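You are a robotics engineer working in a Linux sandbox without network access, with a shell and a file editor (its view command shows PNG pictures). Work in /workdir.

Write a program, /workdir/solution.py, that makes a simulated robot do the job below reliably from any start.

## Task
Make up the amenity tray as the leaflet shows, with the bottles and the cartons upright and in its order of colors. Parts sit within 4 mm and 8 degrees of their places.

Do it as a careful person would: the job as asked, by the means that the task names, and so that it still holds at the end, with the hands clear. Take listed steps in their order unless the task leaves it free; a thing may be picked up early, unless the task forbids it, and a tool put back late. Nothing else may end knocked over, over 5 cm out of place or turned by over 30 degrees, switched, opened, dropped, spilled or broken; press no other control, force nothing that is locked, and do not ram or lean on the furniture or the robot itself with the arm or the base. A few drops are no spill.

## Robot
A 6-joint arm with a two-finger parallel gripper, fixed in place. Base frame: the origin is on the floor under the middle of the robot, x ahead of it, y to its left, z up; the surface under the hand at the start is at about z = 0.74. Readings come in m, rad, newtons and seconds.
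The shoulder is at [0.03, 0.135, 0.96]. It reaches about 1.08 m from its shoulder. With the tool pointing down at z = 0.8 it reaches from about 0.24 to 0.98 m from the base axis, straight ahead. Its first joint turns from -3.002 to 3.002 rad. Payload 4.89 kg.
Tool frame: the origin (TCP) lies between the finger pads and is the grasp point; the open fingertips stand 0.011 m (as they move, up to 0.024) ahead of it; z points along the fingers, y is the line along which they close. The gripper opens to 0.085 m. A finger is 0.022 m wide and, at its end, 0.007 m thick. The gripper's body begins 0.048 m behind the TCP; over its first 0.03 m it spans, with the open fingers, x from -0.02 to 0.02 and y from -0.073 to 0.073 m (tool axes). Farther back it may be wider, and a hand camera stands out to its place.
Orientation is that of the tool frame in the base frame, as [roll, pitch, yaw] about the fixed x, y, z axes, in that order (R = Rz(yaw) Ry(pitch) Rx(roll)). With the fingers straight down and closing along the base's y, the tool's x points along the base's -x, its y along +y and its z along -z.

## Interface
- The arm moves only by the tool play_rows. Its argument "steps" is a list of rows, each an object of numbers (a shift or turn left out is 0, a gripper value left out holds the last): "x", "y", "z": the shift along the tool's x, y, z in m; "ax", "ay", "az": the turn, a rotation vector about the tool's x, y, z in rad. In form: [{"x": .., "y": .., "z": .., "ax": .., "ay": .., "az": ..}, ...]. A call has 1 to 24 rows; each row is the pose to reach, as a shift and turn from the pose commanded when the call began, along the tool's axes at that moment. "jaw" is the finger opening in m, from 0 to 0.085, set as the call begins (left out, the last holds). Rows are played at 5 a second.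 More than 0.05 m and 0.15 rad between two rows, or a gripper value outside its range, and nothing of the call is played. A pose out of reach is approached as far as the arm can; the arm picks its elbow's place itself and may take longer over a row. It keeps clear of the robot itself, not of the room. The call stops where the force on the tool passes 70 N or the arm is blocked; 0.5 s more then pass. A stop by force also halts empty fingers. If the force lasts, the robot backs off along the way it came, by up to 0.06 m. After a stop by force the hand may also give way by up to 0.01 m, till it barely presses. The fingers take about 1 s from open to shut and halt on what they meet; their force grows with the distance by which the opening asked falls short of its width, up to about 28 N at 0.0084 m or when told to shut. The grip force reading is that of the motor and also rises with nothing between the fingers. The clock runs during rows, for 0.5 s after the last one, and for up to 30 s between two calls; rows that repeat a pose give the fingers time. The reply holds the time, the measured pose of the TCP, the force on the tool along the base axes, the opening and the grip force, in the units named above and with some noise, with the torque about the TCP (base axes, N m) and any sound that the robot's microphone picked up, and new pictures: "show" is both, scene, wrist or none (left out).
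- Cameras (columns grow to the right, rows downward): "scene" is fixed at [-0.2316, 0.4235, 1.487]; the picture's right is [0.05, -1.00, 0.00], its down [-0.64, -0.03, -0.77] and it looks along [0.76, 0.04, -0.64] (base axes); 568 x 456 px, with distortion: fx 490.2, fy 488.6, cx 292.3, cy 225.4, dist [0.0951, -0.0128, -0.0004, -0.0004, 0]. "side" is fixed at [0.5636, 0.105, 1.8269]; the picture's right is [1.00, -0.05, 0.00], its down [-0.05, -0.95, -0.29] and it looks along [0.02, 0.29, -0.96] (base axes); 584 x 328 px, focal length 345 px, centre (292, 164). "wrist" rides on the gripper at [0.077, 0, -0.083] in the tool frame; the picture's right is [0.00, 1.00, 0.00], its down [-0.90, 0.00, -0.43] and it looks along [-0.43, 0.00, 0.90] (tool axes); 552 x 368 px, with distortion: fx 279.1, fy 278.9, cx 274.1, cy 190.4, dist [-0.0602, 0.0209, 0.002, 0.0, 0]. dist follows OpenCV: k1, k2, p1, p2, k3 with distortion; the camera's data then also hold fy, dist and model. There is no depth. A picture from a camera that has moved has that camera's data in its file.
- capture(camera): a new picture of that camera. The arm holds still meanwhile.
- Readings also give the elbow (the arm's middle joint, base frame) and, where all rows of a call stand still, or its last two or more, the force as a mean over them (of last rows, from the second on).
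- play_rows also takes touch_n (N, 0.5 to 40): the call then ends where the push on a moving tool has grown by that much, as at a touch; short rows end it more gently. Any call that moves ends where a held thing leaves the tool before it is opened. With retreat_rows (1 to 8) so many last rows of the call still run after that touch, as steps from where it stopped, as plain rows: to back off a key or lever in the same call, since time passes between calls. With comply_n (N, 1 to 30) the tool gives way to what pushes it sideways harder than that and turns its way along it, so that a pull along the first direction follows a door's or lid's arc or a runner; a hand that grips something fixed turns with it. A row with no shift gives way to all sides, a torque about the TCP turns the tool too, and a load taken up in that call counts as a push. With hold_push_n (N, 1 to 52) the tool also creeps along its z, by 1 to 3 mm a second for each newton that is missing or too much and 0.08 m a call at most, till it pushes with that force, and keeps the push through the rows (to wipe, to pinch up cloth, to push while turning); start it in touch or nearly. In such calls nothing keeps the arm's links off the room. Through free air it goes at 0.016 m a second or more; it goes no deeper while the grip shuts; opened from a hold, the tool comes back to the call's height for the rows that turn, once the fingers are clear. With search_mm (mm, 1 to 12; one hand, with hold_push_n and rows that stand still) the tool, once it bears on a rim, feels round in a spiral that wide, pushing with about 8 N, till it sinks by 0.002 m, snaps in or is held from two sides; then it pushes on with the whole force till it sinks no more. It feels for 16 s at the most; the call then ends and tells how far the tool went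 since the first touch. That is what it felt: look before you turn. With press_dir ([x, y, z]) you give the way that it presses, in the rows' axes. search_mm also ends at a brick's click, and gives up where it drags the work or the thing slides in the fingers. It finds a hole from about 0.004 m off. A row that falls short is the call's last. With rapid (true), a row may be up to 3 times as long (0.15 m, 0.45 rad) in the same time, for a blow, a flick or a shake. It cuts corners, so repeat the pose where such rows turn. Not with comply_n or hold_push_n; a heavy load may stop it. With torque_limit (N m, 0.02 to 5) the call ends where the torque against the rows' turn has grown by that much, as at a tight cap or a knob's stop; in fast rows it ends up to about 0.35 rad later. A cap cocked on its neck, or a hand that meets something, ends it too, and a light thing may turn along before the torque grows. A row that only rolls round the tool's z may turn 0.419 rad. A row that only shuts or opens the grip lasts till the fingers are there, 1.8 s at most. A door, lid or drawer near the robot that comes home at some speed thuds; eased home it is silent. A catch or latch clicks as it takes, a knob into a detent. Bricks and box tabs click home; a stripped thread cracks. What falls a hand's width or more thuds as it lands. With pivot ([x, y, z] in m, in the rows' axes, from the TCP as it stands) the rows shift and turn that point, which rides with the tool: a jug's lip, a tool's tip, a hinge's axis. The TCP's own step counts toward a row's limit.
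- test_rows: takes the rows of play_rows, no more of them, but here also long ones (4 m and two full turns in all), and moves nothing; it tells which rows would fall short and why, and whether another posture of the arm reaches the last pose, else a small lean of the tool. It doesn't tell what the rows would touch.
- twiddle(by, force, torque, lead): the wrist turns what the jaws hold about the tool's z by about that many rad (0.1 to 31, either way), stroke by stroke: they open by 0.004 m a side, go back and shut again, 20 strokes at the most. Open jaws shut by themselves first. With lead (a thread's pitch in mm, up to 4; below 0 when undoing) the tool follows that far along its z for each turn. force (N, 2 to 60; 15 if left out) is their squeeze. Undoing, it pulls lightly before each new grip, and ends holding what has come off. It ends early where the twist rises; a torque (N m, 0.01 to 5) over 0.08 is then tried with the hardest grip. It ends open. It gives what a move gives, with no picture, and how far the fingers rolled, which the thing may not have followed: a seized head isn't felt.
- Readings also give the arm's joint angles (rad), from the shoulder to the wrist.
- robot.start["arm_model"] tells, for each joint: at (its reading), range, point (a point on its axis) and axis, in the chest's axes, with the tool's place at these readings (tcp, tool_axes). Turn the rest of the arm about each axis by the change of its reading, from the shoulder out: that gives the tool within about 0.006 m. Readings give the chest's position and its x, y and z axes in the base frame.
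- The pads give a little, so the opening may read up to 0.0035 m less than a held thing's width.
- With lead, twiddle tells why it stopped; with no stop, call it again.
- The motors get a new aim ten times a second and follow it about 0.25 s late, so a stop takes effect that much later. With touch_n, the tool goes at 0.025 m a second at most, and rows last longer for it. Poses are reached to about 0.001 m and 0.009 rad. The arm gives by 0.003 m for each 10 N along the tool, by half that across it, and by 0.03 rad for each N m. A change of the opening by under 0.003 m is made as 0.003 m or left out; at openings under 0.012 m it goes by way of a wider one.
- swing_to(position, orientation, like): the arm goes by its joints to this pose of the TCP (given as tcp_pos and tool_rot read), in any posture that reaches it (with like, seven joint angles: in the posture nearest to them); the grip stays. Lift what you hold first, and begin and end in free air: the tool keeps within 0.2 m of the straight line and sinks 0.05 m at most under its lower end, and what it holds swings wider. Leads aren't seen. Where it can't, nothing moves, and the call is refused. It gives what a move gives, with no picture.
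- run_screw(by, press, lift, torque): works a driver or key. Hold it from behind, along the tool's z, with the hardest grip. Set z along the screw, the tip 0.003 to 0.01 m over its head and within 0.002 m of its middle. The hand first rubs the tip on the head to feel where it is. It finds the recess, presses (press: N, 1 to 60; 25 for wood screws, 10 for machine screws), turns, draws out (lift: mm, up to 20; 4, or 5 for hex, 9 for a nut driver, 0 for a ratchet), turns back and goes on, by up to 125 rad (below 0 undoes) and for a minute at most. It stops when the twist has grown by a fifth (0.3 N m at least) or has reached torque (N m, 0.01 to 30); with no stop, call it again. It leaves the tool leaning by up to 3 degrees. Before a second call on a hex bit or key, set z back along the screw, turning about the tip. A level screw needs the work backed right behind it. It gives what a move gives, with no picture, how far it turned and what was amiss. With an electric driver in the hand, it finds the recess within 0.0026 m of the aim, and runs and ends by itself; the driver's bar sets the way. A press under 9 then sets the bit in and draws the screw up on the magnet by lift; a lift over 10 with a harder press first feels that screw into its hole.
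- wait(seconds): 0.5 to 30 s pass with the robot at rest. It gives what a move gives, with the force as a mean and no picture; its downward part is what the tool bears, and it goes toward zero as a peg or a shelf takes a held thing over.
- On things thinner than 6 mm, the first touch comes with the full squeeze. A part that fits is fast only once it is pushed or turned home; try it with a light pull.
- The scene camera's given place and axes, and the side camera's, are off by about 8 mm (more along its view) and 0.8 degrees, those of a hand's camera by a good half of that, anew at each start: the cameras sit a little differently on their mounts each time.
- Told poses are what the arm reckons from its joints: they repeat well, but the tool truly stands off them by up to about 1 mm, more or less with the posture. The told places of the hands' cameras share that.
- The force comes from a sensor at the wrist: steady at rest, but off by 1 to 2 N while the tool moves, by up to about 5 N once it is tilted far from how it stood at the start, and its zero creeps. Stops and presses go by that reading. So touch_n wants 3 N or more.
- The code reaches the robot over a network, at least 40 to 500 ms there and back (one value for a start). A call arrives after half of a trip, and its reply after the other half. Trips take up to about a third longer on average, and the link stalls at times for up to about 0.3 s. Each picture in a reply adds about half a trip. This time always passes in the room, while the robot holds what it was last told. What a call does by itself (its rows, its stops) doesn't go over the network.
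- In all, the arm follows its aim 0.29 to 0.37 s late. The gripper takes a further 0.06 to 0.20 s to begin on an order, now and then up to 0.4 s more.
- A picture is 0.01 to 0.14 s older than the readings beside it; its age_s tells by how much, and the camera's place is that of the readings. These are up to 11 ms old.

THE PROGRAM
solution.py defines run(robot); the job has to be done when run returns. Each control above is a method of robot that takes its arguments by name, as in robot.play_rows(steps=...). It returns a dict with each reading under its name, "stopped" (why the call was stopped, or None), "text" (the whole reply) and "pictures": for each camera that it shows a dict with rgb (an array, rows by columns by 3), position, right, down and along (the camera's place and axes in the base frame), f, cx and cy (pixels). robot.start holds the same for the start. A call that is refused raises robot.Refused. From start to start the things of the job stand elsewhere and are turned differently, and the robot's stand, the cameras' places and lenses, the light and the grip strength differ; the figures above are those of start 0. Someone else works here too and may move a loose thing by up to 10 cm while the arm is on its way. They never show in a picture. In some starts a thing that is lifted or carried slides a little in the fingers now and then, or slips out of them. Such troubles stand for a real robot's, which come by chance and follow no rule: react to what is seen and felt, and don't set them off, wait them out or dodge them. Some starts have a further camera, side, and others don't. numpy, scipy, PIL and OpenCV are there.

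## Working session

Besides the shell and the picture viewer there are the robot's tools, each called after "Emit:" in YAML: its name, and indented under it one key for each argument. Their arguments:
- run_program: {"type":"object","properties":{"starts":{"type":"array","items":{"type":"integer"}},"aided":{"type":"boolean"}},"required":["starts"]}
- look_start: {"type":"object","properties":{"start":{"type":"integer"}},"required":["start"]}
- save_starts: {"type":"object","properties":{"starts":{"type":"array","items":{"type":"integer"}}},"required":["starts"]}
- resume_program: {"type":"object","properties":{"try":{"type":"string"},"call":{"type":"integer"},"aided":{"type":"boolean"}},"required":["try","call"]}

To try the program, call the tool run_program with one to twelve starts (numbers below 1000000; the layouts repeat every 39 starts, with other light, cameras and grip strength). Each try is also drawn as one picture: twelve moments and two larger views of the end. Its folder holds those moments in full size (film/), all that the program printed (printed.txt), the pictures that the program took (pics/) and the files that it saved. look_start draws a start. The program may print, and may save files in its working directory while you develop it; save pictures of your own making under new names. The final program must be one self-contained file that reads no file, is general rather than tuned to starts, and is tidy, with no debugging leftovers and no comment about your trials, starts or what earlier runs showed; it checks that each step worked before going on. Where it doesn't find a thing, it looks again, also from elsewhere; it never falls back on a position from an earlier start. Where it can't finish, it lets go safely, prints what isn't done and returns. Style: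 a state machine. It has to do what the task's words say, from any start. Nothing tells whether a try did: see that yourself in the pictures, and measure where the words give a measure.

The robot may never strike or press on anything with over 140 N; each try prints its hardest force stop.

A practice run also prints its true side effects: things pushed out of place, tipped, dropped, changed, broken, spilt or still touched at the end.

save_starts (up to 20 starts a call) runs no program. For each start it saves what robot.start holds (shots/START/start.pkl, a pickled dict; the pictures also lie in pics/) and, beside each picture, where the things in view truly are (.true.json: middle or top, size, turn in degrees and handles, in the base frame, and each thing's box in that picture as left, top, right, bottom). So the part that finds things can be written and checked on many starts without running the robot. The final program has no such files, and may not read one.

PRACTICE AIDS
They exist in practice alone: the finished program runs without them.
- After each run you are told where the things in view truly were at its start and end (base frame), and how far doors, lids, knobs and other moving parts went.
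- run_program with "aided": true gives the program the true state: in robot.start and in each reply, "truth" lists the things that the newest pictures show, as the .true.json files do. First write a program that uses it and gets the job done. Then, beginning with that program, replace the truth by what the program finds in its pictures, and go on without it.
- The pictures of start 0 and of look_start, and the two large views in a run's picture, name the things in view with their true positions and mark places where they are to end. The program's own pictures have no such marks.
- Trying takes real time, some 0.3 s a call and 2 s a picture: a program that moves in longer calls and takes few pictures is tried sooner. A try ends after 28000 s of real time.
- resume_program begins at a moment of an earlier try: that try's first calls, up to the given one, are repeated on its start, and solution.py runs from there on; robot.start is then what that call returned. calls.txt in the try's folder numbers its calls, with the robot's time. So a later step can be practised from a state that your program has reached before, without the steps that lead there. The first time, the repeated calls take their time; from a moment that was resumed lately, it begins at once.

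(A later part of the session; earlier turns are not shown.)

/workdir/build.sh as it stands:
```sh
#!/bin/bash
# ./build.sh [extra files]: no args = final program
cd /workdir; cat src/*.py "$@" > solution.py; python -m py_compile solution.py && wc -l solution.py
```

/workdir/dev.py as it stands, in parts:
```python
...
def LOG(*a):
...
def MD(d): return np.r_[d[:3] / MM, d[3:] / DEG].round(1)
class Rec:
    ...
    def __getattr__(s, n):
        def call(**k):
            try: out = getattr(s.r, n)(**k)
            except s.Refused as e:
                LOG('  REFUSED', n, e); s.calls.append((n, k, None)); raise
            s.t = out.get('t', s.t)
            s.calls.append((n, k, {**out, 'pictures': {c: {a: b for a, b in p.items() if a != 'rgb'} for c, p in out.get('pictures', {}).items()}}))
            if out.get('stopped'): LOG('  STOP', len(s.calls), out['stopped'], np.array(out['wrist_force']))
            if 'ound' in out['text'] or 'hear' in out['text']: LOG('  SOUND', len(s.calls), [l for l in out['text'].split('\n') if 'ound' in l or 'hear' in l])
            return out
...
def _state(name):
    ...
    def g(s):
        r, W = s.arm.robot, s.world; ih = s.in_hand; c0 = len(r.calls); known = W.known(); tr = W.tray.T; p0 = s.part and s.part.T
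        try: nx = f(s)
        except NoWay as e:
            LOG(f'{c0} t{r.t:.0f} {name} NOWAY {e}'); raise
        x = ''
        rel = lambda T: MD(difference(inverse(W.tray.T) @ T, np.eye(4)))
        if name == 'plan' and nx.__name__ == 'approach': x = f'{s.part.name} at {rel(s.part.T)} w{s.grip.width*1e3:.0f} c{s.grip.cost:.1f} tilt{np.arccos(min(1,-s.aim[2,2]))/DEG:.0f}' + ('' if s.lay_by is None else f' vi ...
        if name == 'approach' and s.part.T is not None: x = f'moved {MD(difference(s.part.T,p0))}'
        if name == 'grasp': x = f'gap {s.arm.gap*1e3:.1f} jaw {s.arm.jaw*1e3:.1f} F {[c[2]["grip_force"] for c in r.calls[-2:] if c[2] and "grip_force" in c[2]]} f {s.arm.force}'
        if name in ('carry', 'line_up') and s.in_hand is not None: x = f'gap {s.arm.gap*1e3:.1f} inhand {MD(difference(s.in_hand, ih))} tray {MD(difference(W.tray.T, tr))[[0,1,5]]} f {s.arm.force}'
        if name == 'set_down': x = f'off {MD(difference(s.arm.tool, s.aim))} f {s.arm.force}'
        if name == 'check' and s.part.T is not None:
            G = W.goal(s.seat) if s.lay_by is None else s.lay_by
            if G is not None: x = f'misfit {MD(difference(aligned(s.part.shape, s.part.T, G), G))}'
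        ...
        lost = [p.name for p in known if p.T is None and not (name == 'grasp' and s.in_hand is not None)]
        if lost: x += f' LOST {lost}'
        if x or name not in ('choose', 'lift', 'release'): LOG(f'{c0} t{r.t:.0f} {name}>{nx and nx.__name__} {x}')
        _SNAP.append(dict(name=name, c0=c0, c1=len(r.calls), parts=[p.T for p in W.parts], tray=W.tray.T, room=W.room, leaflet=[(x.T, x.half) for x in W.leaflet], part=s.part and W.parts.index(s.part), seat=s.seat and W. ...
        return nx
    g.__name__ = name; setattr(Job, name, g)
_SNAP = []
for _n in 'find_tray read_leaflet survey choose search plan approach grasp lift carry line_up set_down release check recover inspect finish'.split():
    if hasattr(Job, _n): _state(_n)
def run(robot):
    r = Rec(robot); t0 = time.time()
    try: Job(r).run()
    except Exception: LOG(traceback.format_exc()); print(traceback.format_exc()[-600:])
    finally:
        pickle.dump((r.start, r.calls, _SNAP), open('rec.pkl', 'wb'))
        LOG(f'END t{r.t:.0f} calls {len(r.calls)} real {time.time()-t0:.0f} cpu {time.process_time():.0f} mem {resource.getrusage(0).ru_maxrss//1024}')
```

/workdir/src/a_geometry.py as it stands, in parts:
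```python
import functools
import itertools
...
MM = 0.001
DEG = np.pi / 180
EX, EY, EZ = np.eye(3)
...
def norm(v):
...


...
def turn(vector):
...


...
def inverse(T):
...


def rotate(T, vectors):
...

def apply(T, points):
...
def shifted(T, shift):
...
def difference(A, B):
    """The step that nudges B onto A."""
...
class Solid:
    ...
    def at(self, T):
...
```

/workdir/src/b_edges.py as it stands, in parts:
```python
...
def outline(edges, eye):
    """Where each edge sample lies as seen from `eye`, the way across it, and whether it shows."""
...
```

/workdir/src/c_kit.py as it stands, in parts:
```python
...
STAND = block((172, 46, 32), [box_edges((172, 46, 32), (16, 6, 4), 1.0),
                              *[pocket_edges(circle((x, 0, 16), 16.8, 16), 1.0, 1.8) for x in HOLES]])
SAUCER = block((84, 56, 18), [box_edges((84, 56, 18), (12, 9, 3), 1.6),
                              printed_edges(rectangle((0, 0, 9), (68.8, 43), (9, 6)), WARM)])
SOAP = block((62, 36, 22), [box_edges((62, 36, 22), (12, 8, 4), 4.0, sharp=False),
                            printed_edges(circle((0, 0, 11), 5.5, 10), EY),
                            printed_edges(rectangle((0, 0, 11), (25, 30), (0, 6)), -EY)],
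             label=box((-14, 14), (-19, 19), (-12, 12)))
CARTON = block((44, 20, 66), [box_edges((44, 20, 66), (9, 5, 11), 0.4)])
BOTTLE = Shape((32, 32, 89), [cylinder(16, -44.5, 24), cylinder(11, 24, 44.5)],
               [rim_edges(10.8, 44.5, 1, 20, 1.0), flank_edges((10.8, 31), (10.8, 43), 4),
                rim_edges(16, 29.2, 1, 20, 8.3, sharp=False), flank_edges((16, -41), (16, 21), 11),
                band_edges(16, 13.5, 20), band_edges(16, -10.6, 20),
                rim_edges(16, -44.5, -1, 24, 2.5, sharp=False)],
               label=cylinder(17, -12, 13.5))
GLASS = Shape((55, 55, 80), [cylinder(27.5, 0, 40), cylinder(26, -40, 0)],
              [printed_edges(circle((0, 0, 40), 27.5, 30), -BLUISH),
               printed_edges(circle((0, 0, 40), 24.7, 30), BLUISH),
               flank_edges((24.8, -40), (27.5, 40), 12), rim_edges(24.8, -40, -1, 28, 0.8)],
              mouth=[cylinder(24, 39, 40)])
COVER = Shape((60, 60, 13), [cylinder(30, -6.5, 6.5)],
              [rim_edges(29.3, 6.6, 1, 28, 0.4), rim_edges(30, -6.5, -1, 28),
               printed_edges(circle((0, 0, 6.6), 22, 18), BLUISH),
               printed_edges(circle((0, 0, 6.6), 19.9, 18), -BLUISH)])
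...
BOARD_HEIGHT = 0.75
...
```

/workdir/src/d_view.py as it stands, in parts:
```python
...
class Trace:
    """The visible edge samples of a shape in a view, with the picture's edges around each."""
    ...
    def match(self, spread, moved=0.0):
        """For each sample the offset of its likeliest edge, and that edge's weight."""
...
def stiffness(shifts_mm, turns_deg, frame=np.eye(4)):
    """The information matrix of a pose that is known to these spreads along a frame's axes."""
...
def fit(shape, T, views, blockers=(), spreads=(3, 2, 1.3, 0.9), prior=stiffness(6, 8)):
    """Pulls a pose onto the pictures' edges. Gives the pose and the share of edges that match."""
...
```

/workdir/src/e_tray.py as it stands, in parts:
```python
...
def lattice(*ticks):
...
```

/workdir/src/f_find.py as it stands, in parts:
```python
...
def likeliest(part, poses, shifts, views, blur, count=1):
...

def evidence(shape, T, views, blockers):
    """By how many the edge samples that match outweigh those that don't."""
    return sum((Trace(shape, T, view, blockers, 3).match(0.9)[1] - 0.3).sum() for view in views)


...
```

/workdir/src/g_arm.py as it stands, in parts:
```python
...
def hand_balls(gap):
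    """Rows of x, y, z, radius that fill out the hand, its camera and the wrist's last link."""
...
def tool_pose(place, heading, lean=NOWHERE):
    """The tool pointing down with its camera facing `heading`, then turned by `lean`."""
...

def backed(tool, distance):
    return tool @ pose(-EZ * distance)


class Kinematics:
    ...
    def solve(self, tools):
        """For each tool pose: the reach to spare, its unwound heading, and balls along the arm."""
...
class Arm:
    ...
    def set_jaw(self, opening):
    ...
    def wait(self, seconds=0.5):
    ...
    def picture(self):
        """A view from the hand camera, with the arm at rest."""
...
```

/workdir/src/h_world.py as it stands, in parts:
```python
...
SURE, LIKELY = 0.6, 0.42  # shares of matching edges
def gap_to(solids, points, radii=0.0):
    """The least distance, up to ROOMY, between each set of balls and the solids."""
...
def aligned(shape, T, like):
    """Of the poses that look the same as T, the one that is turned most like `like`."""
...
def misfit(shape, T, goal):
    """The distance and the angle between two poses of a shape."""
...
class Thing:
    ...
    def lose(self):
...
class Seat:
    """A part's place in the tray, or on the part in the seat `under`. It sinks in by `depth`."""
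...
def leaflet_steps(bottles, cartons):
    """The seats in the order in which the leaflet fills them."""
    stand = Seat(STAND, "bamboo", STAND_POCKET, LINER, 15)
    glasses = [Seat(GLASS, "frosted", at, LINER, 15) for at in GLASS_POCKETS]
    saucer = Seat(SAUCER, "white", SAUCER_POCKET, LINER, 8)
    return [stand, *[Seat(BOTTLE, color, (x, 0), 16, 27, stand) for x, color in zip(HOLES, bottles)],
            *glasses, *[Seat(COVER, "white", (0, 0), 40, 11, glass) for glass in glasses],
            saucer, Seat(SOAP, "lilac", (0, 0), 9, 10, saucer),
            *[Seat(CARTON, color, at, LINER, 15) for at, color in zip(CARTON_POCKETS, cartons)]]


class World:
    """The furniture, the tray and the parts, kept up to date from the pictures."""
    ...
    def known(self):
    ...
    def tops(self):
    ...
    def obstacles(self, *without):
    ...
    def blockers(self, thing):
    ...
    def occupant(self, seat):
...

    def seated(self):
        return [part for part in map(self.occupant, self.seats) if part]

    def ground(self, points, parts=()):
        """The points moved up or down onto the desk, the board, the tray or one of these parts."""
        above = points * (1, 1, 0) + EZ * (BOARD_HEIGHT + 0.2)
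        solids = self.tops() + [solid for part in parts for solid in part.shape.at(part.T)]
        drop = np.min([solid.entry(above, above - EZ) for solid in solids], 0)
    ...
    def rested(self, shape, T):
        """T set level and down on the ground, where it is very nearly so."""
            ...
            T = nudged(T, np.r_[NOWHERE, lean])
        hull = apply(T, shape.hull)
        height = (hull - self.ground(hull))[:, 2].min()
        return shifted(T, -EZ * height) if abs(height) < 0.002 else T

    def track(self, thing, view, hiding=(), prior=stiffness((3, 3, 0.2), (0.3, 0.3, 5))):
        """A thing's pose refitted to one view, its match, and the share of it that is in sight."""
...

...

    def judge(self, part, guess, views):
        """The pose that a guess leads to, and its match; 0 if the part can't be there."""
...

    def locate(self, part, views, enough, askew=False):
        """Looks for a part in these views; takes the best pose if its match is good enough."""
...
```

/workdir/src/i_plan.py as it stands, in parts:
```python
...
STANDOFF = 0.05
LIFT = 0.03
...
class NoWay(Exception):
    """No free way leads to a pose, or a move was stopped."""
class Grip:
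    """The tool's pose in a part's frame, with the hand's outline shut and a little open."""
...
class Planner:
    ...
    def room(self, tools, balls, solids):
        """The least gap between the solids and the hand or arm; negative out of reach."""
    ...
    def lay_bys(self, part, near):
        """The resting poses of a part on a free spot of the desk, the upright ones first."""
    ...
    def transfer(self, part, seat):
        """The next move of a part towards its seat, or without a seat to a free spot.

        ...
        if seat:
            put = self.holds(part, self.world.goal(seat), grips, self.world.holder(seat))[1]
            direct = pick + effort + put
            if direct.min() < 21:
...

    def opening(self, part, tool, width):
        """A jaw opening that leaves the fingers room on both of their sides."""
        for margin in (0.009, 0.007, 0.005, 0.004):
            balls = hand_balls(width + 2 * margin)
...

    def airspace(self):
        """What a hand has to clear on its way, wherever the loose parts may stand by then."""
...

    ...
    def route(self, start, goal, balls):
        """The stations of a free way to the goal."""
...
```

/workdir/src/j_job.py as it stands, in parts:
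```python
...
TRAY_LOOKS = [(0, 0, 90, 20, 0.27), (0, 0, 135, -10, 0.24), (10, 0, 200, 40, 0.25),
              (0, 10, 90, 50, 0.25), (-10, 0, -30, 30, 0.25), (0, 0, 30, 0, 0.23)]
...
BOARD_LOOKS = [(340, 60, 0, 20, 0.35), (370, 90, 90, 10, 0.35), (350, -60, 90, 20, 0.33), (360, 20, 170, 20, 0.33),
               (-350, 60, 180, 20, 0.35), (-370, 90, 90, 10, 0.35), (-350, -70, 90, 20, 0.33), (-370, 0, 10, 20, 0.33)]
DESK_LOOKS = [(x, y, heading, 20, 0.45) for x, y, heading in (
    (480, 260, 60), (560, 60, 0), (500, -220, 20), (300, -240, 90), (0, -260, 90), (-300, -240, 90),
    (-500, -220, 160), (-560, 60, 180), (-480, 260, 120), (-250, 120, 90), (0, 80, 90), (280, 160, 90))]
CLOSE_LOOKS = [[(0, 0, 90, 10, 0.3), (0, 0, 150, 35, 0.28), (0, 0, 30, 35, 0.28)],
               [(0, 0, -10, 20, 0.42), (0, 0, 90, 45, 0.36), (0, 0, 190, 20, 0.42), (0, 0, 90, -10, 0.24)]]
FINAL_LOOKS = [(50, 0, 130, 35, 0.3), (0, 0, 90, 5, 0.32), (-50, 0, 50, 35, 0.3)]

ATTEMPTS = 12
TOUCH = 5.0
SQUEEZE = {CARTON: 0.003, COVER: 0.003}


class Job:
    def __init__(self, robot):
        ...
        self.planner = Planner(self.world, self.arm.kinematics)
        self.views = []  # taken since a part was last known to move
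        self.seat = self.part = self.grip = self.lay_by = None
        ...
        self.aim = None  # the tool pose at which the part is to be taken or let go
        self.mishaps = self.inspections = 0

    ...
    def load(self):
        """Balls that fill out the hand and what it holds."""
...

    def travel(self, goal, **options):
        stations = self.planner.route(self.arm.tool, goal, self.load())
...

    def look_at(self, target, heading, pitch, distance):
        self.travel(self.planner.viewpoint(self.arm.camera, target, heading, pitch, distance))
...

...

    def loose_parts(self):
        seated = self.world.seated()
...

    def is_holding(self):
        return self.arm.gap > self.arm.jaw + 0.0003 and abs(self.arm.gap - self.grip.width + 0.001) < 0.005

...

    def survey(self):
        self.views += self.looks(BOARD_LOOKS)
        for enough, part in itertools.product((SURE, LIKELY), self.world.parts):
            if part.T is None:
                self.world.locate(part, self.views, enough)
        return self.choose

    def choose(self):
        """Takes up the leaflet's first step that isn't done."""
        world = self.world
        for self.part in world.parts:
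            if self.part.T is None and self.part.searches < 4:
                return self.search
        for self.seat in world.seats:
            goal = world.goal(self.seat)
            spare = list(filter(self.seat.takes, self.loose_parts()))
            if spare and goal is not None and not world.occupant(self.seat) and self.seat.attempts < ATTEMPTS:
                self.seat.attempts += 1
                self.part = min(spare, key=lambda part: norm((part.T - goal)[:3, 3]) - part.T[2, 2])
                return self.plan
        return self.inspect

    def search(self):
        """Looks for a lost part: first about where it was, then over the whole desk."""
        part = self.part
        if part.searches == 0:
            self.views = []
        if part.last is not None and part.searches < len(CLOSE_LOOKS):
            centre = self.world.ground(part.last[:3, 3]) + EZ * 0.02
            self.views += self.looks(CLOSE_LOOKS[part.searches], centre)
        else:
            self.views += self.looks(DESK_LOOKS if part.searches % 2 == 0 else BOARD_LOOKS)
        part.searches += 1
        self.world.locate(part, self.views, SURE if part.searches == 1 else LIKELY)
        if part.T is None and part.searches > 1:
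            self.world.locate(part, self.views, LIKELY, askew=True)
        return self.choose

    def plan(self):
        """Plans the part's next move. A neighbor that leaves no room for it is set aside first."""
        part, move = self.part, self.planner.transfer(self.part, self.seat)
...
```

View /workdir/runs/008_start13/film.png

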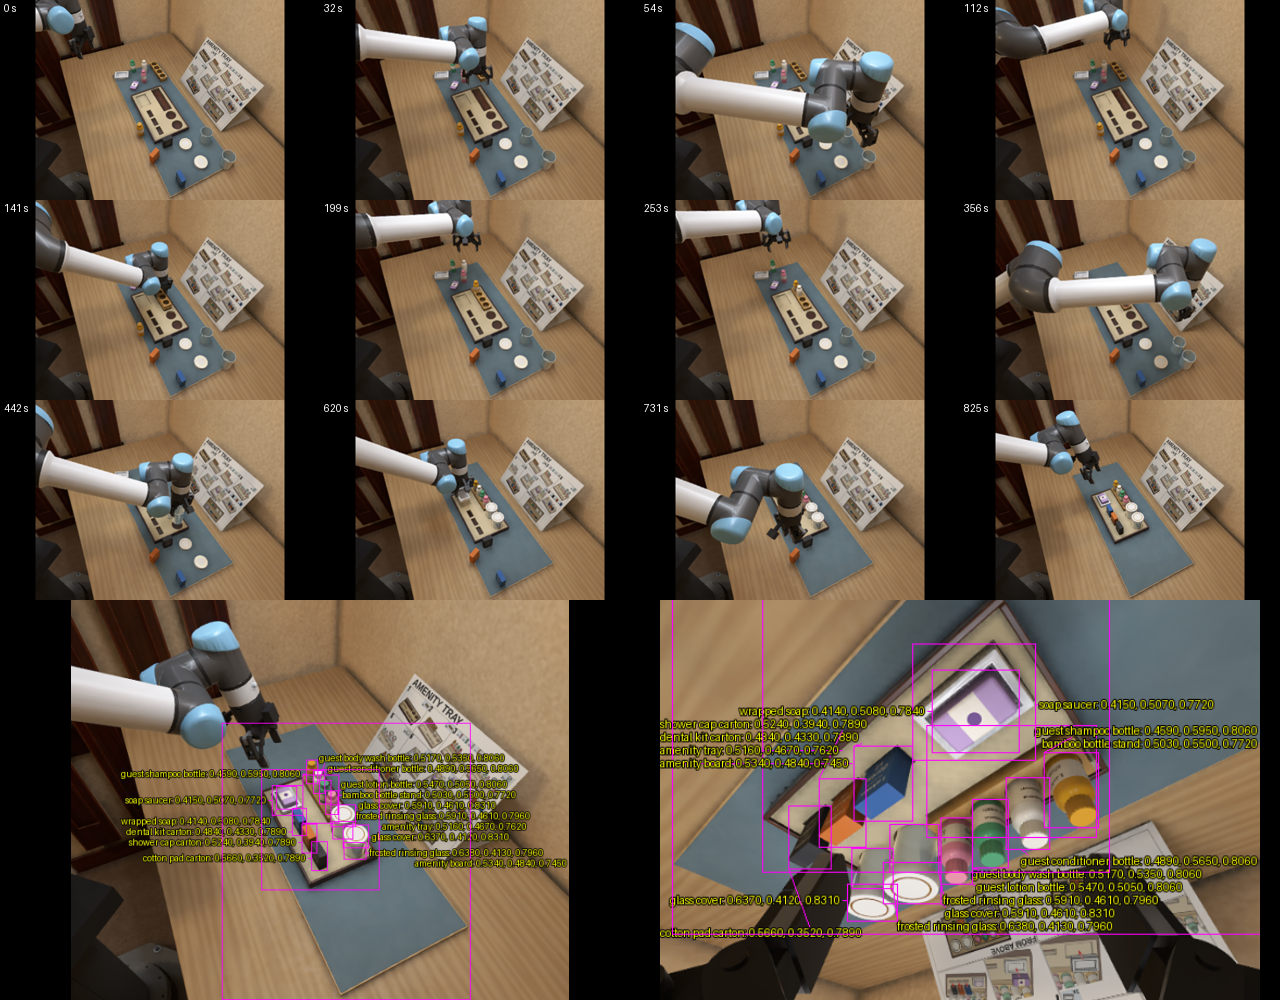

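```bash
cd /workdir && grep -B7 -A3 search runs/008_start12/log.txt | cut -c1-170; python - <<'EOF'
import pickle
st,calls,snap=pickle.load(open('/workdir/runs/008_start12/rec.pkl','rb'))
for i,(n,k,o) in enumerate(calls):
    if o and o.get('stopped') and 'left' in o['stopped']:
        print(i,o['text']);print(calls[i+1][2]['text'][:300]); print(o.keys())
EOF
ls runs/008_start12/pics | head -8; du -sh runs/008_start12; df -h . | tail -1
```

```text
179 t404 plan>approach glass at [305.3 142.5  40.1  -0.1   0.1  98.9] w54 c0.5 tilt0
179 t418 approach>grasp moved [-0.1 -0.3  0.  -0.  -0.1 -0. ]
186 t425 grasp>lift gap 53.6 jaw 48.0 F [0.1, 21.4] f [ 1.2 -0.5  0. ]
  STOP 190 stopped in row 8: the held thing left the tool; the commanded pose is now the measured one [0.7 0.  0.3]
  SOUND 190 ['heard: thud']
189 t430 carry NOWAY stopped in row 8: the held thing left the tool; the commanded pose is now the measured one
190 t432 recover>choose 
191 t451 search>choose glass #1 [313.3 153.9  40.1  -0.1   0.1  98.8] moved 128.1
201 t451 plan>approach glass at [313.3 153.9  40.1  -0.1   0.1  98.8] w54 c0.5 tilt0
201 t465 approach>grasp moved [-0.   0.  -0.  -0.1 -0.2 -0. ]
208 t472 grasp>lift gap 54.4 jaw 48.0 F [0.1, 21.3] f [1.7 0.3 0.1]
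--
240 t548 check>choose misfit [ 0.7  1.1 -2.1 -0.8  1.2 -0. ]
244 t548 plan>approach glass cover at [397.9 -81.    6.7  -0.1   0.   89.8] w60 c1.5 tilt0
244 t565 approach>grasp moved [-0.3  0.4 -0.   0.  -0.   0. ]
252 t575 grasp>lift gap 58.7 jaw 56.5 F [0.2, 5.1] f [1.4 0.  1.1]
  STOP 256 stopped in row 5: the held thing left the tool; the commanded pose is now the measured one [ 1.3  0.3 -0.3]
255 t579 carry NOWAY stopped in row 5: the held thing left the tool; the commanded pose is now the measured one
256 t582 recover>choose 
257 t603 search>choose glass cover #1 [415.  -80.9   3.6  11.5   9.5  98.3] moved 116.3
267 t603 plan>approach glass cover at [415.  -80.9   3.6  11.5   9.5  98.3] w60 c0.9 tilt2
267 t618 approach>grasp moved [-0.2 -0.1  0.1  0.   0.   0. ]
274 t628 grasp>lift gap 59.0 jaw 56.5 F [0.1, 5.3] f [1.6 0.4 0.4]
189 t: 429.7
tcp_pos: [0.723, -0.2108, 0.9455]
tool_rot: [-3.14, 0.004, -2.059]
wrist_force: [0.7, 0.0, 0.3]
moment: [0.01, 0.11, 0.0]
finger_gap: 0.0479
grip_force: 0.0
joint angles: [-0.503, 0.531, 0.0, 1.401, 1.936, 1.567, -1.587]
elbow: [0.252, -0.0981, 1.326]
joints allow a turn about the tool's z of: [4.538, -1.396]
chest position: [0.0001, -0.0001, 0.9599]
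chest axes: [[1.0, -0.0001, 0.0], [0.0001, 1.0, 0.0], [0.0, 0.0, 1.0]]
heard: thud
stopped in row 8: the held thing left the tool; the commanded pose is now the measured one
t: 432.2
tcp_pos: [0.723, -0.2106, 0.9457]
tool_rot: [-3.14, 0.004, -2.059]
wrist_force: [1.4, 0.0, -0.1]
mean force: [1.19, 0.11, 0.0]
moment: [0.0, 0.21, 0.0]
finger_gap: 0.0479
grip_force: 0.1
joint angles: [-0.503, 0.532, 0.0, 1.401, 1.934, 1.567, -1.585]
elbow: [0.252, -0.0981, 1.326]
chest pos
dict_keys(['stopped', 'text', 't', 'tcp_pos', 'tool_rot', 'wrist_force', 'moment', 'finger_gap', 'grip_force', 'joint angles', 'elbow', "joints allow a turn about the tool's z of", 'chest position', 'chest axes', 'heard', 'stopped in row 8', 'truth', 'pictures'])
255 t: 579.2
tcp_pos: [0.5154, -0.3322, 0.8857]
tool_rot: [-3.14, -0.001, 0.787]
wrist_force: [1.3, 0.3, -0.3]
moment: [-0.06, 0.21, -0.02]
finger_gap: 0.0554
grip_force: 0.1
joint angles: [-0.871, 0.321, 0.0, 1.892, 2.211, 1.569, 1.484]
elbow: [0.1518, -0.0981, 1.363]
joints allow a turn about the tool's z of: [1.571, -4.538]
chest position: [0.0001, -0.0001, 0.9599]
chest axes: [[1.0, 0.0, 0.0], [0.0, 1.0, 0.0], [0.0, 0.0, 1.0]]
stopped in row 5: the held thing left the tool; the commanded pose is now the measured one
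t: 581.7
tcp_pos: [0.5154, -0.3322, 0.8857]
tool_rot: [-3.138, -0.001, 0.787]
wrist_force: [1.3, 0.3, -0.4]
mean force: [1.44, 0.31, -0.43]
moment: [-0.06, 0.22, -0.03]
finger_gap: 0.0554
grip_force: 0.0
joint angles: [-0.871, 0.323, 0.0, 1.89, 2.21, 1.569, 1.484]
elbow: [0.152, -0.099, 1.3629]
ches
dict_keys(['stopped', 'text', 't', 'tcp_pos', 'tool_rot', 'wrist_force', 'moment', 'finger_gap', 'grip_force', 'joint angles', 'elbow', "joints allow a turn about the tool's z of", 'chest position', 'chest axes', 'stopped in row 5', 'truth', 'pictures'])
000_scene.json
000_scene.png
000_side.json
000_side.png
000_wrist.json
000_wrist.png
001_scene.json
001_scene.png
30M	runs/008_start12
/dev/vda        252G  2.1G   80G   3% /
```

```bash
cd /workdir && python - <<'EOF'
s=open('/workdir/src/h_world.py').read()
s=s.replace("LINER, 15)","LINER, 14)").replace("LINER, 8)","LINER, 7)").replace("16, 27, stand","16, 26, stand").replace("40, 11, glass","40, 11.5, glass").replace("9, 10, saucer","9, 8, saucer")
s=s.replace('''        hull = apply(T, shape.hull)
        height = (hull - self.ground(hull))[:, 2].min()''','''        height = (apply(T, shape.hull) - self.ground(apply(T, shape.hull * 0.9)))[:, 2].min()''')
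a=s.index("    def track(");b=s.index("    def judge(")
s=s[:a]+'''    def in_sight(self, thing, view, hiding=()):
        """The share of a thing's near side that a view shows from close enough."""
        if norm(thing.T[:3, 3] - view.eye) > 0.47:
            return 0.0
        facing = outline(thing.shape.edges, apply(inverse(thing.T), view.eye))[2].sum()
        return len(Trace(thing.shape, thing.T, view, self.blockers(thing) + list(hiding), 1).points) / facing

    def move(self, thing, T):
        """Moves a thing with all that sits in it."""
        riders = [self.occupant(seat) for seat in self.seats if self.holder(seat) is thing]
        for rider in filter(None, riders):
            self.move(rider, T @ inverse(thing.T) @ rider.T)
        thing.T = T

    def refit(self, thing, view, hiding=()):
        """Corrects where a thing stands from one view. Tells whether it is still about there."""
        T, share = fit(thing.shape, thing.T, [view], self.blockers(thing) + list(hiding),
                       prior=stiffness((0.7, 0.7, 0.02), (0.02, 0.02, 0.7)))
        in_sight = self.in_sight(thing, view, hiding)
        if share > LIKELY and in_sight > 0.1:
            self.move(thing, T)
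        return share > 0.3 or in_sight < 0.3

    def review(self, parts, views):
        """Forgets those of the parts that the views should show where they were, and don't."""
        for part in parts:
            if sum(self.in_sight(part, view) for view in views) > 0.5:
                prior = stiffness(2, 3) if len(views) > 1 else stiffness((3, 3, 0.2), (0.3, 0.3, 5))
                T, share = fit(part.shape, part.T, views, self.blockers(part), prior=prior)
                distance, angle = misfit(part.shape, T, part.T)
                if share < 0.33 or distance > 0.003 or angle > 5 * DEG:
                    part.lose()

'''+s[b:]
s=s.replace('''    def seated(self):
        return [part for part in map(self.occupant, self.seats) if part]
''','''    def seated(self):
        return [part for part in map(self.occupant, self.seats) if part]

    def loose(self):
        seated = self.seated()
        return [part for part in self.known() if part not in seated]
''')
open('/workdir/src/h_world.py','w').write(s)

s=open('/workdir/src/f_find.py').read()
s+='''

def fit_in_hand(part, expected, tool, view):
    """The pose of a held part, which may have slid or swung between the fingers, and its match."""
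    swings = tool @ turn(np.arange(-40, 41, 5)[:, None] * DEG * EY) @ inverse(tool) @ expected
    slides = rotate(tool, lattice(np.arange(-12, 13, 1.5), [0], np.arange(-9, 19, 1.5)) * MM)
    fits = [fit(part.shape, T, [view], (), (4, 2.5, 1.8, 1.3), stiffness((0.7, 0.5, 0.7), (0.3, 1.5, 0.2), tool))
            for T in (expected, *likeliest(part, swings, slides, [view], 0.001, 3))]
    scores = [evidence(part.shape, T, [view], (), 1.3) for T, _ in fits]
    return fits[np.argmax(scores) if max(scores) > 1.1 * scores[0] + 2 else 0]
'''
s=s.replace('''def evidence(shape, T, views, blockers):''','''def evidence(shape, T, views, blockers, spread=0.9):''').replace("blockers, 3).match(0.9)","blockers, 4).match(spread)")
open('/workdir/src/f_find.py','w').write(s)

s=open('/workdir/src/i_plan.py').read()
s=s.replace('''            put = self.holds(part, self.world.goal(seat), grips, self.world.holder(seat))[1]
''','''            goal, holder = self.world.goal(seat), self.world.holder(seat)
            if gap_to(self.world.obstacles(part, holder), apply(goal, part.shape.hull)) < 0:
                return None
            put = self.holds(part, goal, grips, holder)[1]
''')
s=s.replace('''    def opening(self''','''    def hindrances(self, part, seat):
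        """The loose parts next to a part or its seat, those most in the way first."""
        hull = apply(np.array([part.T, self.world.goal(seat)]), part.shape.hull).reshape(-1, 3)
        ranks = {}
        for other in self.world.loose():
            gap = other.shape.distance(apply(inverse(other.T), hull)).min()
            if other is not part and gap < 0.07:
                T, other.T = other.T, None
                ranks[other] = self.transfer(part, seat) is None, gap
                other.T = T
        return sorted(ranks, key=ranks.get)

    def put_down(self, part, grip, places):
        """The best of these (pose, holder) pairs for a held part, and the tool pose there."""
        for rise in (0, 0.002, 0.004):
            holds = [self.holds(part, shifted(T, EZ * rise), [grip], holder) for T, holder in places]
            costs = [cost[0] - 5 * T[2, 2] for (T, _), (_, cost) in zip(places, holds)]
            if np.isfinite(min(costs)):
                return places[np.argmin(costs)][0], holds[np.argmin(costs)][0][0]
        return None, None

    def opening(self''')
a=s.index("        for margin in (0.009");b=s.index("    def airspace")
s=s[:a]+'''        obstacles, snug = self.world.obstacles(part), width + 0.006
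        beside = self.room(tool, hand_balls(snug), obstacles)
        for margin in (0.009, 0.007, 0.005, 0.004):
            balls = hand_balls(width + 2 * margin)
            if (self.room(tool, balls, obstacles) > min(0.7 * margin, beside)
                    and self.room(tool, balls, self.world.tops()) > 0.0015):
                return width + 2 * margin
        return snug

'''+s[b:]
open('/workdir/src/i_plan.py','w').write(s)

s=open('/workdir/src/j_job.py').read()
s=s.replace('''SQUEEZE = {CARTON: 0.003, COVER: 0.003}''','''SQUEEZE = {CARTON: 0.003, COVER: 0.004, BOTTLE: 0.005, SOAP: 0.004}''')
s=s.replace("self.views = []  # taken since a part was last known to move","self.views = []")
s=s.replace("self.mishaps = self.inspections = 0","self.mishaps = self.inspections = self.tries = 0")
a=s.index("    def travel(");b=s.index("    def look_at")
s=s[:a]+'''    def go(self, *stations, speed):
        if not self.arm.move(*stations, speed=speed):
            raise NoWay(self.arm.stopped)

    def travel(self, goal):
        """Goes to the goal over the parts, and slowly where that leads down among them."""
        stations = self.planner.route(self.arm.tool, goal, self.load())
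        speeds = [0.22 if self.in_hand is None else 0.15] * len(stations)
        if self.planner.room(goal, self.load(), self.planner.airspace()) < 0:
            speeds[-1] = SLOW
        self.go(*stations, speed=speeds)

'''+s[b:]
s=s.replace("TOUCH = 5.0\n","TOUCH = 5.0\nSLOW = 0.06\n")
a=s.index("    def loose_parts");b=s.index("    def is_holding")
s=s[:a]+s[b:]
s=s[:s.index("    def survey(")]+'''    def survey(self):
        views, self.views = self.views + list(self.looks(BOARD_LOOKS)), []
        for enough, part in itertools.product((SURE, LIKELY), self.world.parts):
            if part.T is None:
                self.world.locate(part, views, enough)
        return self.choose

    def choose(self):
        """Takes up the leaflet's first step that isn't done, once all parts are accounted for."""
        world = self.world
        for part in world.parts:
            if part.T is None and part.searches < len(SEARCHES):
                self.part = part
                return self.search
        for seat in world.seats:
            goal, spare = world.goal(seat), list(filter(seat.takes, world.loose()))
            if spare and goal is not None and not world.occupant(seat) and seat.attempts < ATTEMPTS:
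                seat.attempts += 1
                self.seat, self.part = seat, min(spare, key=lambda part: norm((part.T - goal)[:3, 3]) - part.T[2, 2])
                return self.plan
        return self.inspect

    def search(self):
        """Looks for a lost part: first about where it was, then over the whole desk."""
        world, part = self.world, self.part
        looks, nearby = SEARCHES[part.searches]
        part.searches += 1
        if nearby and part.last is None:
            return self.choose
        views = list(self.looks(looks, world.ground(part.last[:3, 3]) + EZ * 0.02 if nearby else None))
        world.review(world.known(), views)
        for other in world.parts:
            if other.T is None:
                world.locate(other, views, SURE)
        for askew in (False, True):
            if part.T is None and part.searches > 1:
                world.locate(part, views, LIKELY, askew)
        return self.choose

    def plan(self):
        """Plans the part's next move. A neighbor that leaves no room for it is set aside first."""
        part, move = self.part, self.planner.transfer(self.part, self.seat)
        if move is None:
            for self.part in self.planner.hindrances(part, self.seat):
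                move = self.planner.transfer(self.part, None)
                if move:
                    break
        if move is None:
            self.seat.attempts += 3
            part.lose()
            return self.choose
        self.grip, self.aim, self.lay_by = move
        return self.approach

    def approach(self):
        """Makes sure from above, and again from close by, that all still stands as planned."""
        arm, world, part = self.arm, self.world, self.part
        view = self.look_at(part.T[:3, 3], heading_of(self.aim), 15 * DEG, 0.28)
        for close in (False, True):
            if close:
                arm.set_jaw(self.planner.opening(part, self.aim, self.grip.width))
                self.travel(backed(self.aim, STANDOFF))
                view = arm.picture()
            loose, planned = world.loose(), part.T
            world.review(loose, [view])
            if any(other.T is None for other in loose):
                return self.choose
            world.refit(part, view)
            self.aim = part.T @ inverse(planned) @ self.aim
        return self.grasp

    def grasp(self):
        arm, part = self.arm, self.part
        opening, place = arm.jaw, part.T
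        part.lose()
        if not arm.move(self.aim, speed=0.025, touch_n=TOUCH):
            arm.move(backed(arm.tool, 0.002), speed=0.02)
        if norm((arm.tool - self.aim)[:3, 3]) < 0.005:
            arm.set_jaw(self.grip.width - SQUEEZE.get(part.shape, 0.006))
            if self.is_holding():
                self.in_hand, self.tries = inverse(arm.tool) @ place, 0
                return self.lift
            arm.set_jaw(opening)
        self.go(backed(self.aim, STANDOFF), speed=SLOW)
        return self.choose

    def lift(self):
        self.go(shifted(self.arm.tool, EZ * LIFT), speed=SLOW)
        return self.carry if self.is_holding() else self.recover

    def carry(self):
        """Brings the part over its place, or over a free spot if it now lies wrong for that."""
        world, part, grip = self.world, self.part, Grip(inverse(self.in_hand), self.grip.width)
        place = (world.goal(self.seat), world.holder(self.seat)) if self.lay_by is None else (self.lay_by, None)
        _, self.aim = self.planner.put_down(part, grip, [place])
        if self.aim is None or self.tries >= TRIES:
            places = [(T, None) for T in self.planner.lay_bys(part, self.arm.tool[:3, 3])]
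            self.lay_by, self.aim = self.planner.put_down(part, grip, places)
        if self.aim is None:
            raise NoWay("nowhere to put it")
        self.travel(shifted(self.aim, EZ * (self.seat.depth + 0.04 if self.lay_by is None else LIFT)))
        return self.line_up

    def line_up(self):
        """Measures the held part and its place in one picture, and corrects the aim."""
        arm, world, part = self.arm, self.world, self.part
        view = arm.picture()
        if not self.is_holding():
            return self.recover
        self.tries += 1
        expected, goal = arm.tool @ self.in_hand, self.aim @ self.in_hand
        T, share = fit_in_hand(part, expected, arm.tool, view)
        if share > 0.3:
            self.in_hand = inverse(arm.tool) @ T
        if self.lay_by is None:
            holder = world.holder(self.seat)
            goal = inverse(holder.T) @ goal
            if not all(world.refit(thing, view, part.shape.at(T)) for thing in dict.fromkeys((world.tray, holder))):
                return self.carry
            goal = holder.T @ goal
        self.aim = goal @ inverse(self.in_hand)
        slid, swung = misfit(part.shape, arm.tool @ self.in_hand, expected)
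        return self.carry if (slid > 0.0025 or swung > 3 * DEG) and self.tries < TRIES else self.set_down

    def set_down(self):
        """Lowers the part till it stands. If it catches on the mouth of its seat, it is lined up anew."""
        arm = self.arm
        depth = self.seat.depth if self.lay_by is None else 0.0
        self.go(shifted(self.aim, EZ * (depth + 0.012)), speed=SLOW)
        arm.move(shifted(self.aim, -EZ * (0.0005 if depth else 0.002)), speed=0.012, touch_n=TOUCH)
        if not self.is_holding():
            return self.recover
        if depth and arm.tool[2, 3] - self.aim[2, 3] > depth - 0.0035:
            self.go(shifted(arm.tool, EZ * 0.01), speed=0.025)
            return self.carry
        return self.release

    def release(self):
        arm, part = self.arm, self.part
        arm.set_jaw(self.planner.opening(part, arm.tool, self.grip.width))
        part.T, self.in_hand = arm.tool @ self.in_hand, None
        self.go(backed(arm.tool, STANDOFF), speed=SLOW)
        return self.check

    def check(self):
        """Sees whether the part stands where it was to go."""
        world, part = self.world, self.part
        view = self.look_at(part.T[:3, 3], heading_of(self.arm.tool), 18 * DEG, 0.22)
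        if self.lay_by is None:
            world.refit(world.tray, view)
        goal = aligned(part.shape, world.goal(self.seat) if self.lay_by is None else self.lay_by, part.T)
        part.T, share = max((fit(part.shape, T, [view], world.blockers(part), prior=stiffness((2, 2, 0.7), (1, 1, 3)))
                             for T in (goal, part.T)), key=lambda found: found[1])
        distance, angle = misfit(part.shape, part.T, goal)
        if share > LIKELY and distance < 0.0025 and angle < 4 * DEG:
            part.T = goal
            world.refit(part, view)
        else:
            part.lose()
        return self.choose

    def recover(self):
        """Goes on after a move that was stopped or not possible, with or without the part."""
        arm = self.arm
        arm.wait(1.5)
        if self.in_hand is not None and not self.is_holding():
            self.part.last, self.in_hand = arm.tool @ self.in_hand, None
        higher = shifted(arm.tool, EZ * LIFT)
        if higher[2, 3] < BOARD_HEIGHT + 0.2 and arm.kinematics.solve(higher)[0] > 0:
            arm.move(higher, speed=SLOW)
        if self.in_hand is not None:
            self.tries += 1
            return self.carry
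        return self.choose if self.world.seats else self.find_tray

    def inspect(self):
        """Looks the tray over from three sides; what isn't as it should be is taken up again."""
        seated = self.world.seated()
        self.world.review(seated, list(self.looks(FINAL_LOOKS)))
        self.inspections += 1
        return self.choose if self.world.seated() != seated and self.inspections < 4 else self.finish

    def finish(self):
        """Leaves the hand empty and clear, and tells what isn't done."""
        arm, world = self.arm, self.world
        if self.in_hand is not None:
            drop = apply(arm.tool, self.load()[:, :3])[:, 2].min() - BOARD_HEIGHT + 0.012
            arm.move(shifted(arm.tool, -EZ * drop), speed=0.02, touch_n=TOUCH)
            arm.set_jaw(self.grip.width + 0.008)
            arm.move(backed(arm.tool, STANDOFF), speed=SLOW)
            self.in_hand = None
        if world.tray.T is not None:
            with contextlib.suppress(NoWay):
                self.travel(tool_pose(apply(world.room, PARKING), heading_of(arm.tool)))
        missing = [next(filter(seat.takes, world.parts)).name for seat in world.seats if not world.occupant(seat)]
        if not world.seats:
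            print("Not done: the tray or its leaflet could not be made out.")
        elif missing:
            print("Not done, as these are not in their places: " + ", ".join(missing) + ".")
        else:
            print("The tray is made up as the leaflet shows.")
        return None


def run(robot):
    Job(robot).run()
'''
a=s.index("CLOSE_LOOKS =");b=s.index("FINAL_LOOKS")
s=s[:a]+'''CLOSE_LOOKS = [(0, 0, 150, 35, 0.28), (0, 0, 90, 10, 0.3), (0, 0, 30, 35, 0.28)]
WIDE_LOOKS = [(0, 0, -10, 20, 0.4), (0, 0, 90, 45, 0.36), (0, 0, 90, -10, 0.26), (0, 0, 190, 20, 0.4)]
SEARCHES = [(CLOSE_LOOKS, True), (WIDE_LOOKS, True), (DESK_LOOKS, False),
            (CLOSE_LOOKS + WIDE_LOOKS, True), (BOARD_LOOKS + TRAY_LOOKS, False)]
'''+s[b:]
s=s.replace("ATTEMPTS = 12\n","PARKING = np.array([0, -0.15, 0.3])\nATTEMPTS = 12\nTRIES = 5\n")
open('/workdir/src/j_job.py','w').write(s)
s=open('/workdir/src/g_arm.py').read()
s=s.replace("def backed(","def heading_of(tool):\n    return np.arctan2(-tool[0, 1], tool[1, 1])\n\n\ndef backed(")
open('/workdir/src/g_arm.py','w').write(s)
s=open('/workdir/src/a_geometry.py').read()
s=s.replace("import functools","import contextlib\nimport functools")
open('/workdir/src/a_geometry.py','w').write(s)
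s=open('/workdir/dev.py').read()
s=s.replace("LOG('  STOP', len(s.calls), out['stopped'], ","LOG('  STOP', len(s.calls), out['stopped'].split(';')[0][11:].replace('the force on the tool changed by as much as was asked','touch'), ")
s=s.replace("_SNAP = []\n",'''_SNAP = []
_fih = fit_in_hand
def fit_in_hand(*a):
    r = _fih(*a); _NOTE.append(f'q{r[1]:.2f}'); return r
_NOTE = []
_refit = World.refit
def _rf(s, thing, view, hiding=()):
    T = thing.T; ok = _refit(s, thing, view, hiding)
    if hiding and thing is not s.tray: _NOTE.append(f'holder {MD(difference(thing.T, T))[[0,1,5]]}')
    if not ok: _NOTE.append(f'REFITFAIL {thing.name}')
    return ok
World.refit = _rf
_judge = World.judge
def _jd(s, *a):
    r = _judge(s, *a)
    if r[1] > .3: _NOTE.append(f'{r[1]:.2f}')
    return r
World.judge = _jd
''')
s=s.replace("        if lost: x +=","        x += ' ' + ' '.join(_NOTE) if _NOTE and name != 'survey' else ''; _NOTE.clear()\n        if lost: x +=")
s=s.replace("tray {MD(difference(W.tray.T, tr))[[0,1,5]]} f {s.arm.force}'","tray {MD(difference(W.tray.T, tr))[[0,1,5]]}'").replace("if name in ('carry', 'line_up')","if name == 'line_up'").replace("('choose', 'lift', 'release')","('choose', 'lift', 'release', 'carry')")
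open('/workdir/dev.py','w').write(s)
EOF
cat > exp2.py <<'EOF'

def leaflet_steps(b, c):
    out = []
    for shape, color, x in [(COVER, "white", 330), (SOAP, "lilac", -100), (SAUCER, "white", -380), (GLASS, "frosted", 60), (STAND, "bamboo", -240)] if _PICK[0] else [(CARTON, "blue", 330), (BOTTLE, "pink", -330),(SAUCER, "white", -100),(COVER, "white", 60)]:
        s = Seat(shape, color, (x, -200), -10, 0); s.offset = s.offset @ turn(EX * np.pi) @ turn(EZ * (np.pi/2 if shape in (SOAP,SAUCER) else 0)); s.attempts = ATTEMPTS - 5; out.append(s)
    return out
_PICK = [True]
_chk = Job.check
def check(s):
    if s.lay_by is None:
        T = s.world.goal(s.seat); s.part.T = T
        LOG('FLIPVIEWS', s.part.name, len(s.arm.robot.calls), T[:3, 3].round(4).tolist())
        list(s.looks([(0, 0, 90, 5, .2), (0, 0, 150, 40, .25), (0, 0, 30, 35, .28)], T[:3, 3])); s.seat.attempts = 99
        return s.choose
    return _chk(s)
Job.check = check
_run = run
def run(robot):
    tr = [t for t in robot.start['truth'] if 'stand' in t['name']][0]
    _PICK[0] = tr['centre'][0] > .6
    if not _PICK[0]:
        for k in SQUEEZE: SQUEEZE[k] = .012
    _run(robot)
EOF
./build.sh dev.py exp2.py
```

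```text
1790 solution.py
```

Emit:
run_program:
  starts: [12,13]
  aided: true

```text
start 12: the program ran to its end; ended at 1271 s after 522 calls; force stops 0; side effects: none; picture: runs/009_start12/film.png
truly, at the start (base frame, m): bamboo bottle stand middle [0.747, 0.43, 0.766], turned 158.0 degrees; guest shampoo bottle middle [0.59, 0.3, 0.794], turned -90.0 degrees; guest conditioner bottle middle [0.623, 0.365, 0.794], turned -66.0 degrees; guest body wash bottle middle [0.582, 0.459, 0.794], turned 60.0 degrees; guest lotion bottle middle [0.66, 0.3, 0.794], turned -90.0 degrees; soap saucer middle [0.499, 0.443, 0.759], turned 5.0 degrees; wrapped soap middle [0.499, 0.317, 0.761], turned -53.0 degrees; frosted rinsing glass middle [0.725, -0.165, 0.79], turned -90.0 degrees; glass cover middle [0.609, -0.171, 0.756], turned -15.0 degrees; frosted rinsing glass middle [0.738, -0.24, 0.79], turned 90.0 degrees; glass cover middle [0.515, -0.333, 0.756], turned 146.0 degrees; dental kit carton middle [0.679, -0.325, 0.783], turned -15.0 degrees; shower cap carton middle [0.525, -0.148, 0.783], turned -90.0 degrees; cotton pad carton middle [0.525, -0.224, 0.783], turned -90.0 degrees; amenity tray middle [0.595, 0.065, 0.762], turned -90.0 degrees; amenity board middle [0.62, 0.065, 0.745], turned -90.0 degrees
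truly, at the end (base frame, m): bamboo bottle stand middle [0.747, 0.43, 0.766], turned 158.0 degrees; guest shampoo bottle middle [0.59, 0.3, 0.794], turned -90.0 degrees; guest conditioner bottle middle [0.623, 0.365, 0.794], turned -66.0 degrees; guest body wash bottle middle [0.582, 0.459, 0.794], turned 60.0 degrees; guest lotion bottle middle [0.66, 0.3, 0.794], turned -90.0 degrees; soap saucer middle [0.395, 0.444, 0.749], turned -180.0 degrees; wrapped soap middle [0.324, 0.514, 0.771], turned -165.0 degrees; frosted rinsing glass middle [0.365, 0.264, 0.78], turned -26.0 degrees; glass cover middle [0.609, -0.171, 0.756], turned -15.0 degrees; frosted rinsing glass middle [0.365, -0.234, 0.766], turned 139.0 degrees; glass cover middle [0.515, -0.333, 0.756], turned 146.0 degrees; dental kit carton middle [0.679, -0.325, 0.783], turned -15.0 degrees; shower cap carton middle [0.525, -0.148, 0.783], turned -90.0 degrees; cotton pad carton middle [0.327, -0.386, 0.773], turned -165.0 degrees; amenity tray middle [0.595, 0.065, 0.762], turned -90.0 degrees; amenity board middle [0.62, 0.065, 0.745], turned -90.0 degrees
Not done, as these are not in their places: glass cover, soap, glass, bottle stand.

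start 13: the program ran to its end; ended at 852 s after 379 calls; force stops 0; side effects: none; picture: runs/009_start13/film.png
truly, at the start (base frame, m): bamboo bottle stand middle [0.408, 0.769, 0.766], turned -45.0 degrees; guest shampoo bottle middle [0.481, 0.315, 0.794], turned 168.0 degrees; guest conditioner bottle middle [0.322, 0.753, 0.794], turned -45.0 degrees; guest body wash bottle middle [0.252, 0.732, 0.794], turned -57.0 degrees; guest lotion bottle middle [0.354, 0.666, 0.794], turned 150.0 degrees; soap saucer middle [0.202, 0.665, 0.759], turned 23.0 degrees; wrapped soap middle [0.317, 0.603, 0.761], turned 93.0 degrees; frosted rinsing glass middle [0.783, 0.381, 0.79], turned 34.0 degrees; glass cover middle [0.704, 0.329, 0.756], turned -45.0 degrees; frosted rinsing glass middle [0.89, 0.297, 0.79], turned 175.0 degrees; glass cover middle [0.789, 0.266, 0.756], turned 159.0 degrees; dental kit carton middle [0.725, 0.159, 0.783], turned -45.0 degrees; shower cap carton middle [0.59, 0.216, 0.783], turned 70.0 degrees; cotton pad carton middle [0.623, 0.299, 0.783], turned -137.0 degrees
truly, at the end (base frame, m): bamboo bottle stand middle [0.408, 0.769, 0.766], turned -45.0 degrees; guest shampoo bottle middle [0.39, 0.268, 0.784], turned 93.0 degrees; guest conditioner bottle middle [0.322, 0.753, 0.794], turned -45.0 degrees; guest body wash bottle middle [0.252, 0.732, 0.794], turned -57.0 degrees; guest lotion bottle middle [0.141, 0.555, 0.784], turned -19.0 degrees; soap saucer middle [0.249, 0.409, 0.782], turned 0.0 degrees; wrapped soap middle [0.317, 0.603, 0.761], turned 92.0 degrees; frosted rinsing glass middle [0.783, 0.381, 0.79], turned 34.0 degrees; glass cover middle [0.704, 0.329, 0.756], turned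 -45.0 degrees; frosted rinsing glass middle [0.89, 0.297, 0.79], turned 175.0 degrees; glass cover middle [0.789, 0.266, 0.756], turned 159.0 degrees; dental kit carton middle [0.611, 0.091, 0.773], turned -45.0 degrees; shower cap carton middle [0.59, 0.216, 0.783], turned 70.0 degrees; cotton pad carton middle [0.623, 0.299, 0.783], turned -137.0 degrees; amenity tray middle [0.516, 0.467, 0.762], turned -45.0 degrees; amenity board middle [0.534, 0.484, 0.745], turned -45.0 degrees
Not done, as these are not in their places: saucer, glass cover.
```

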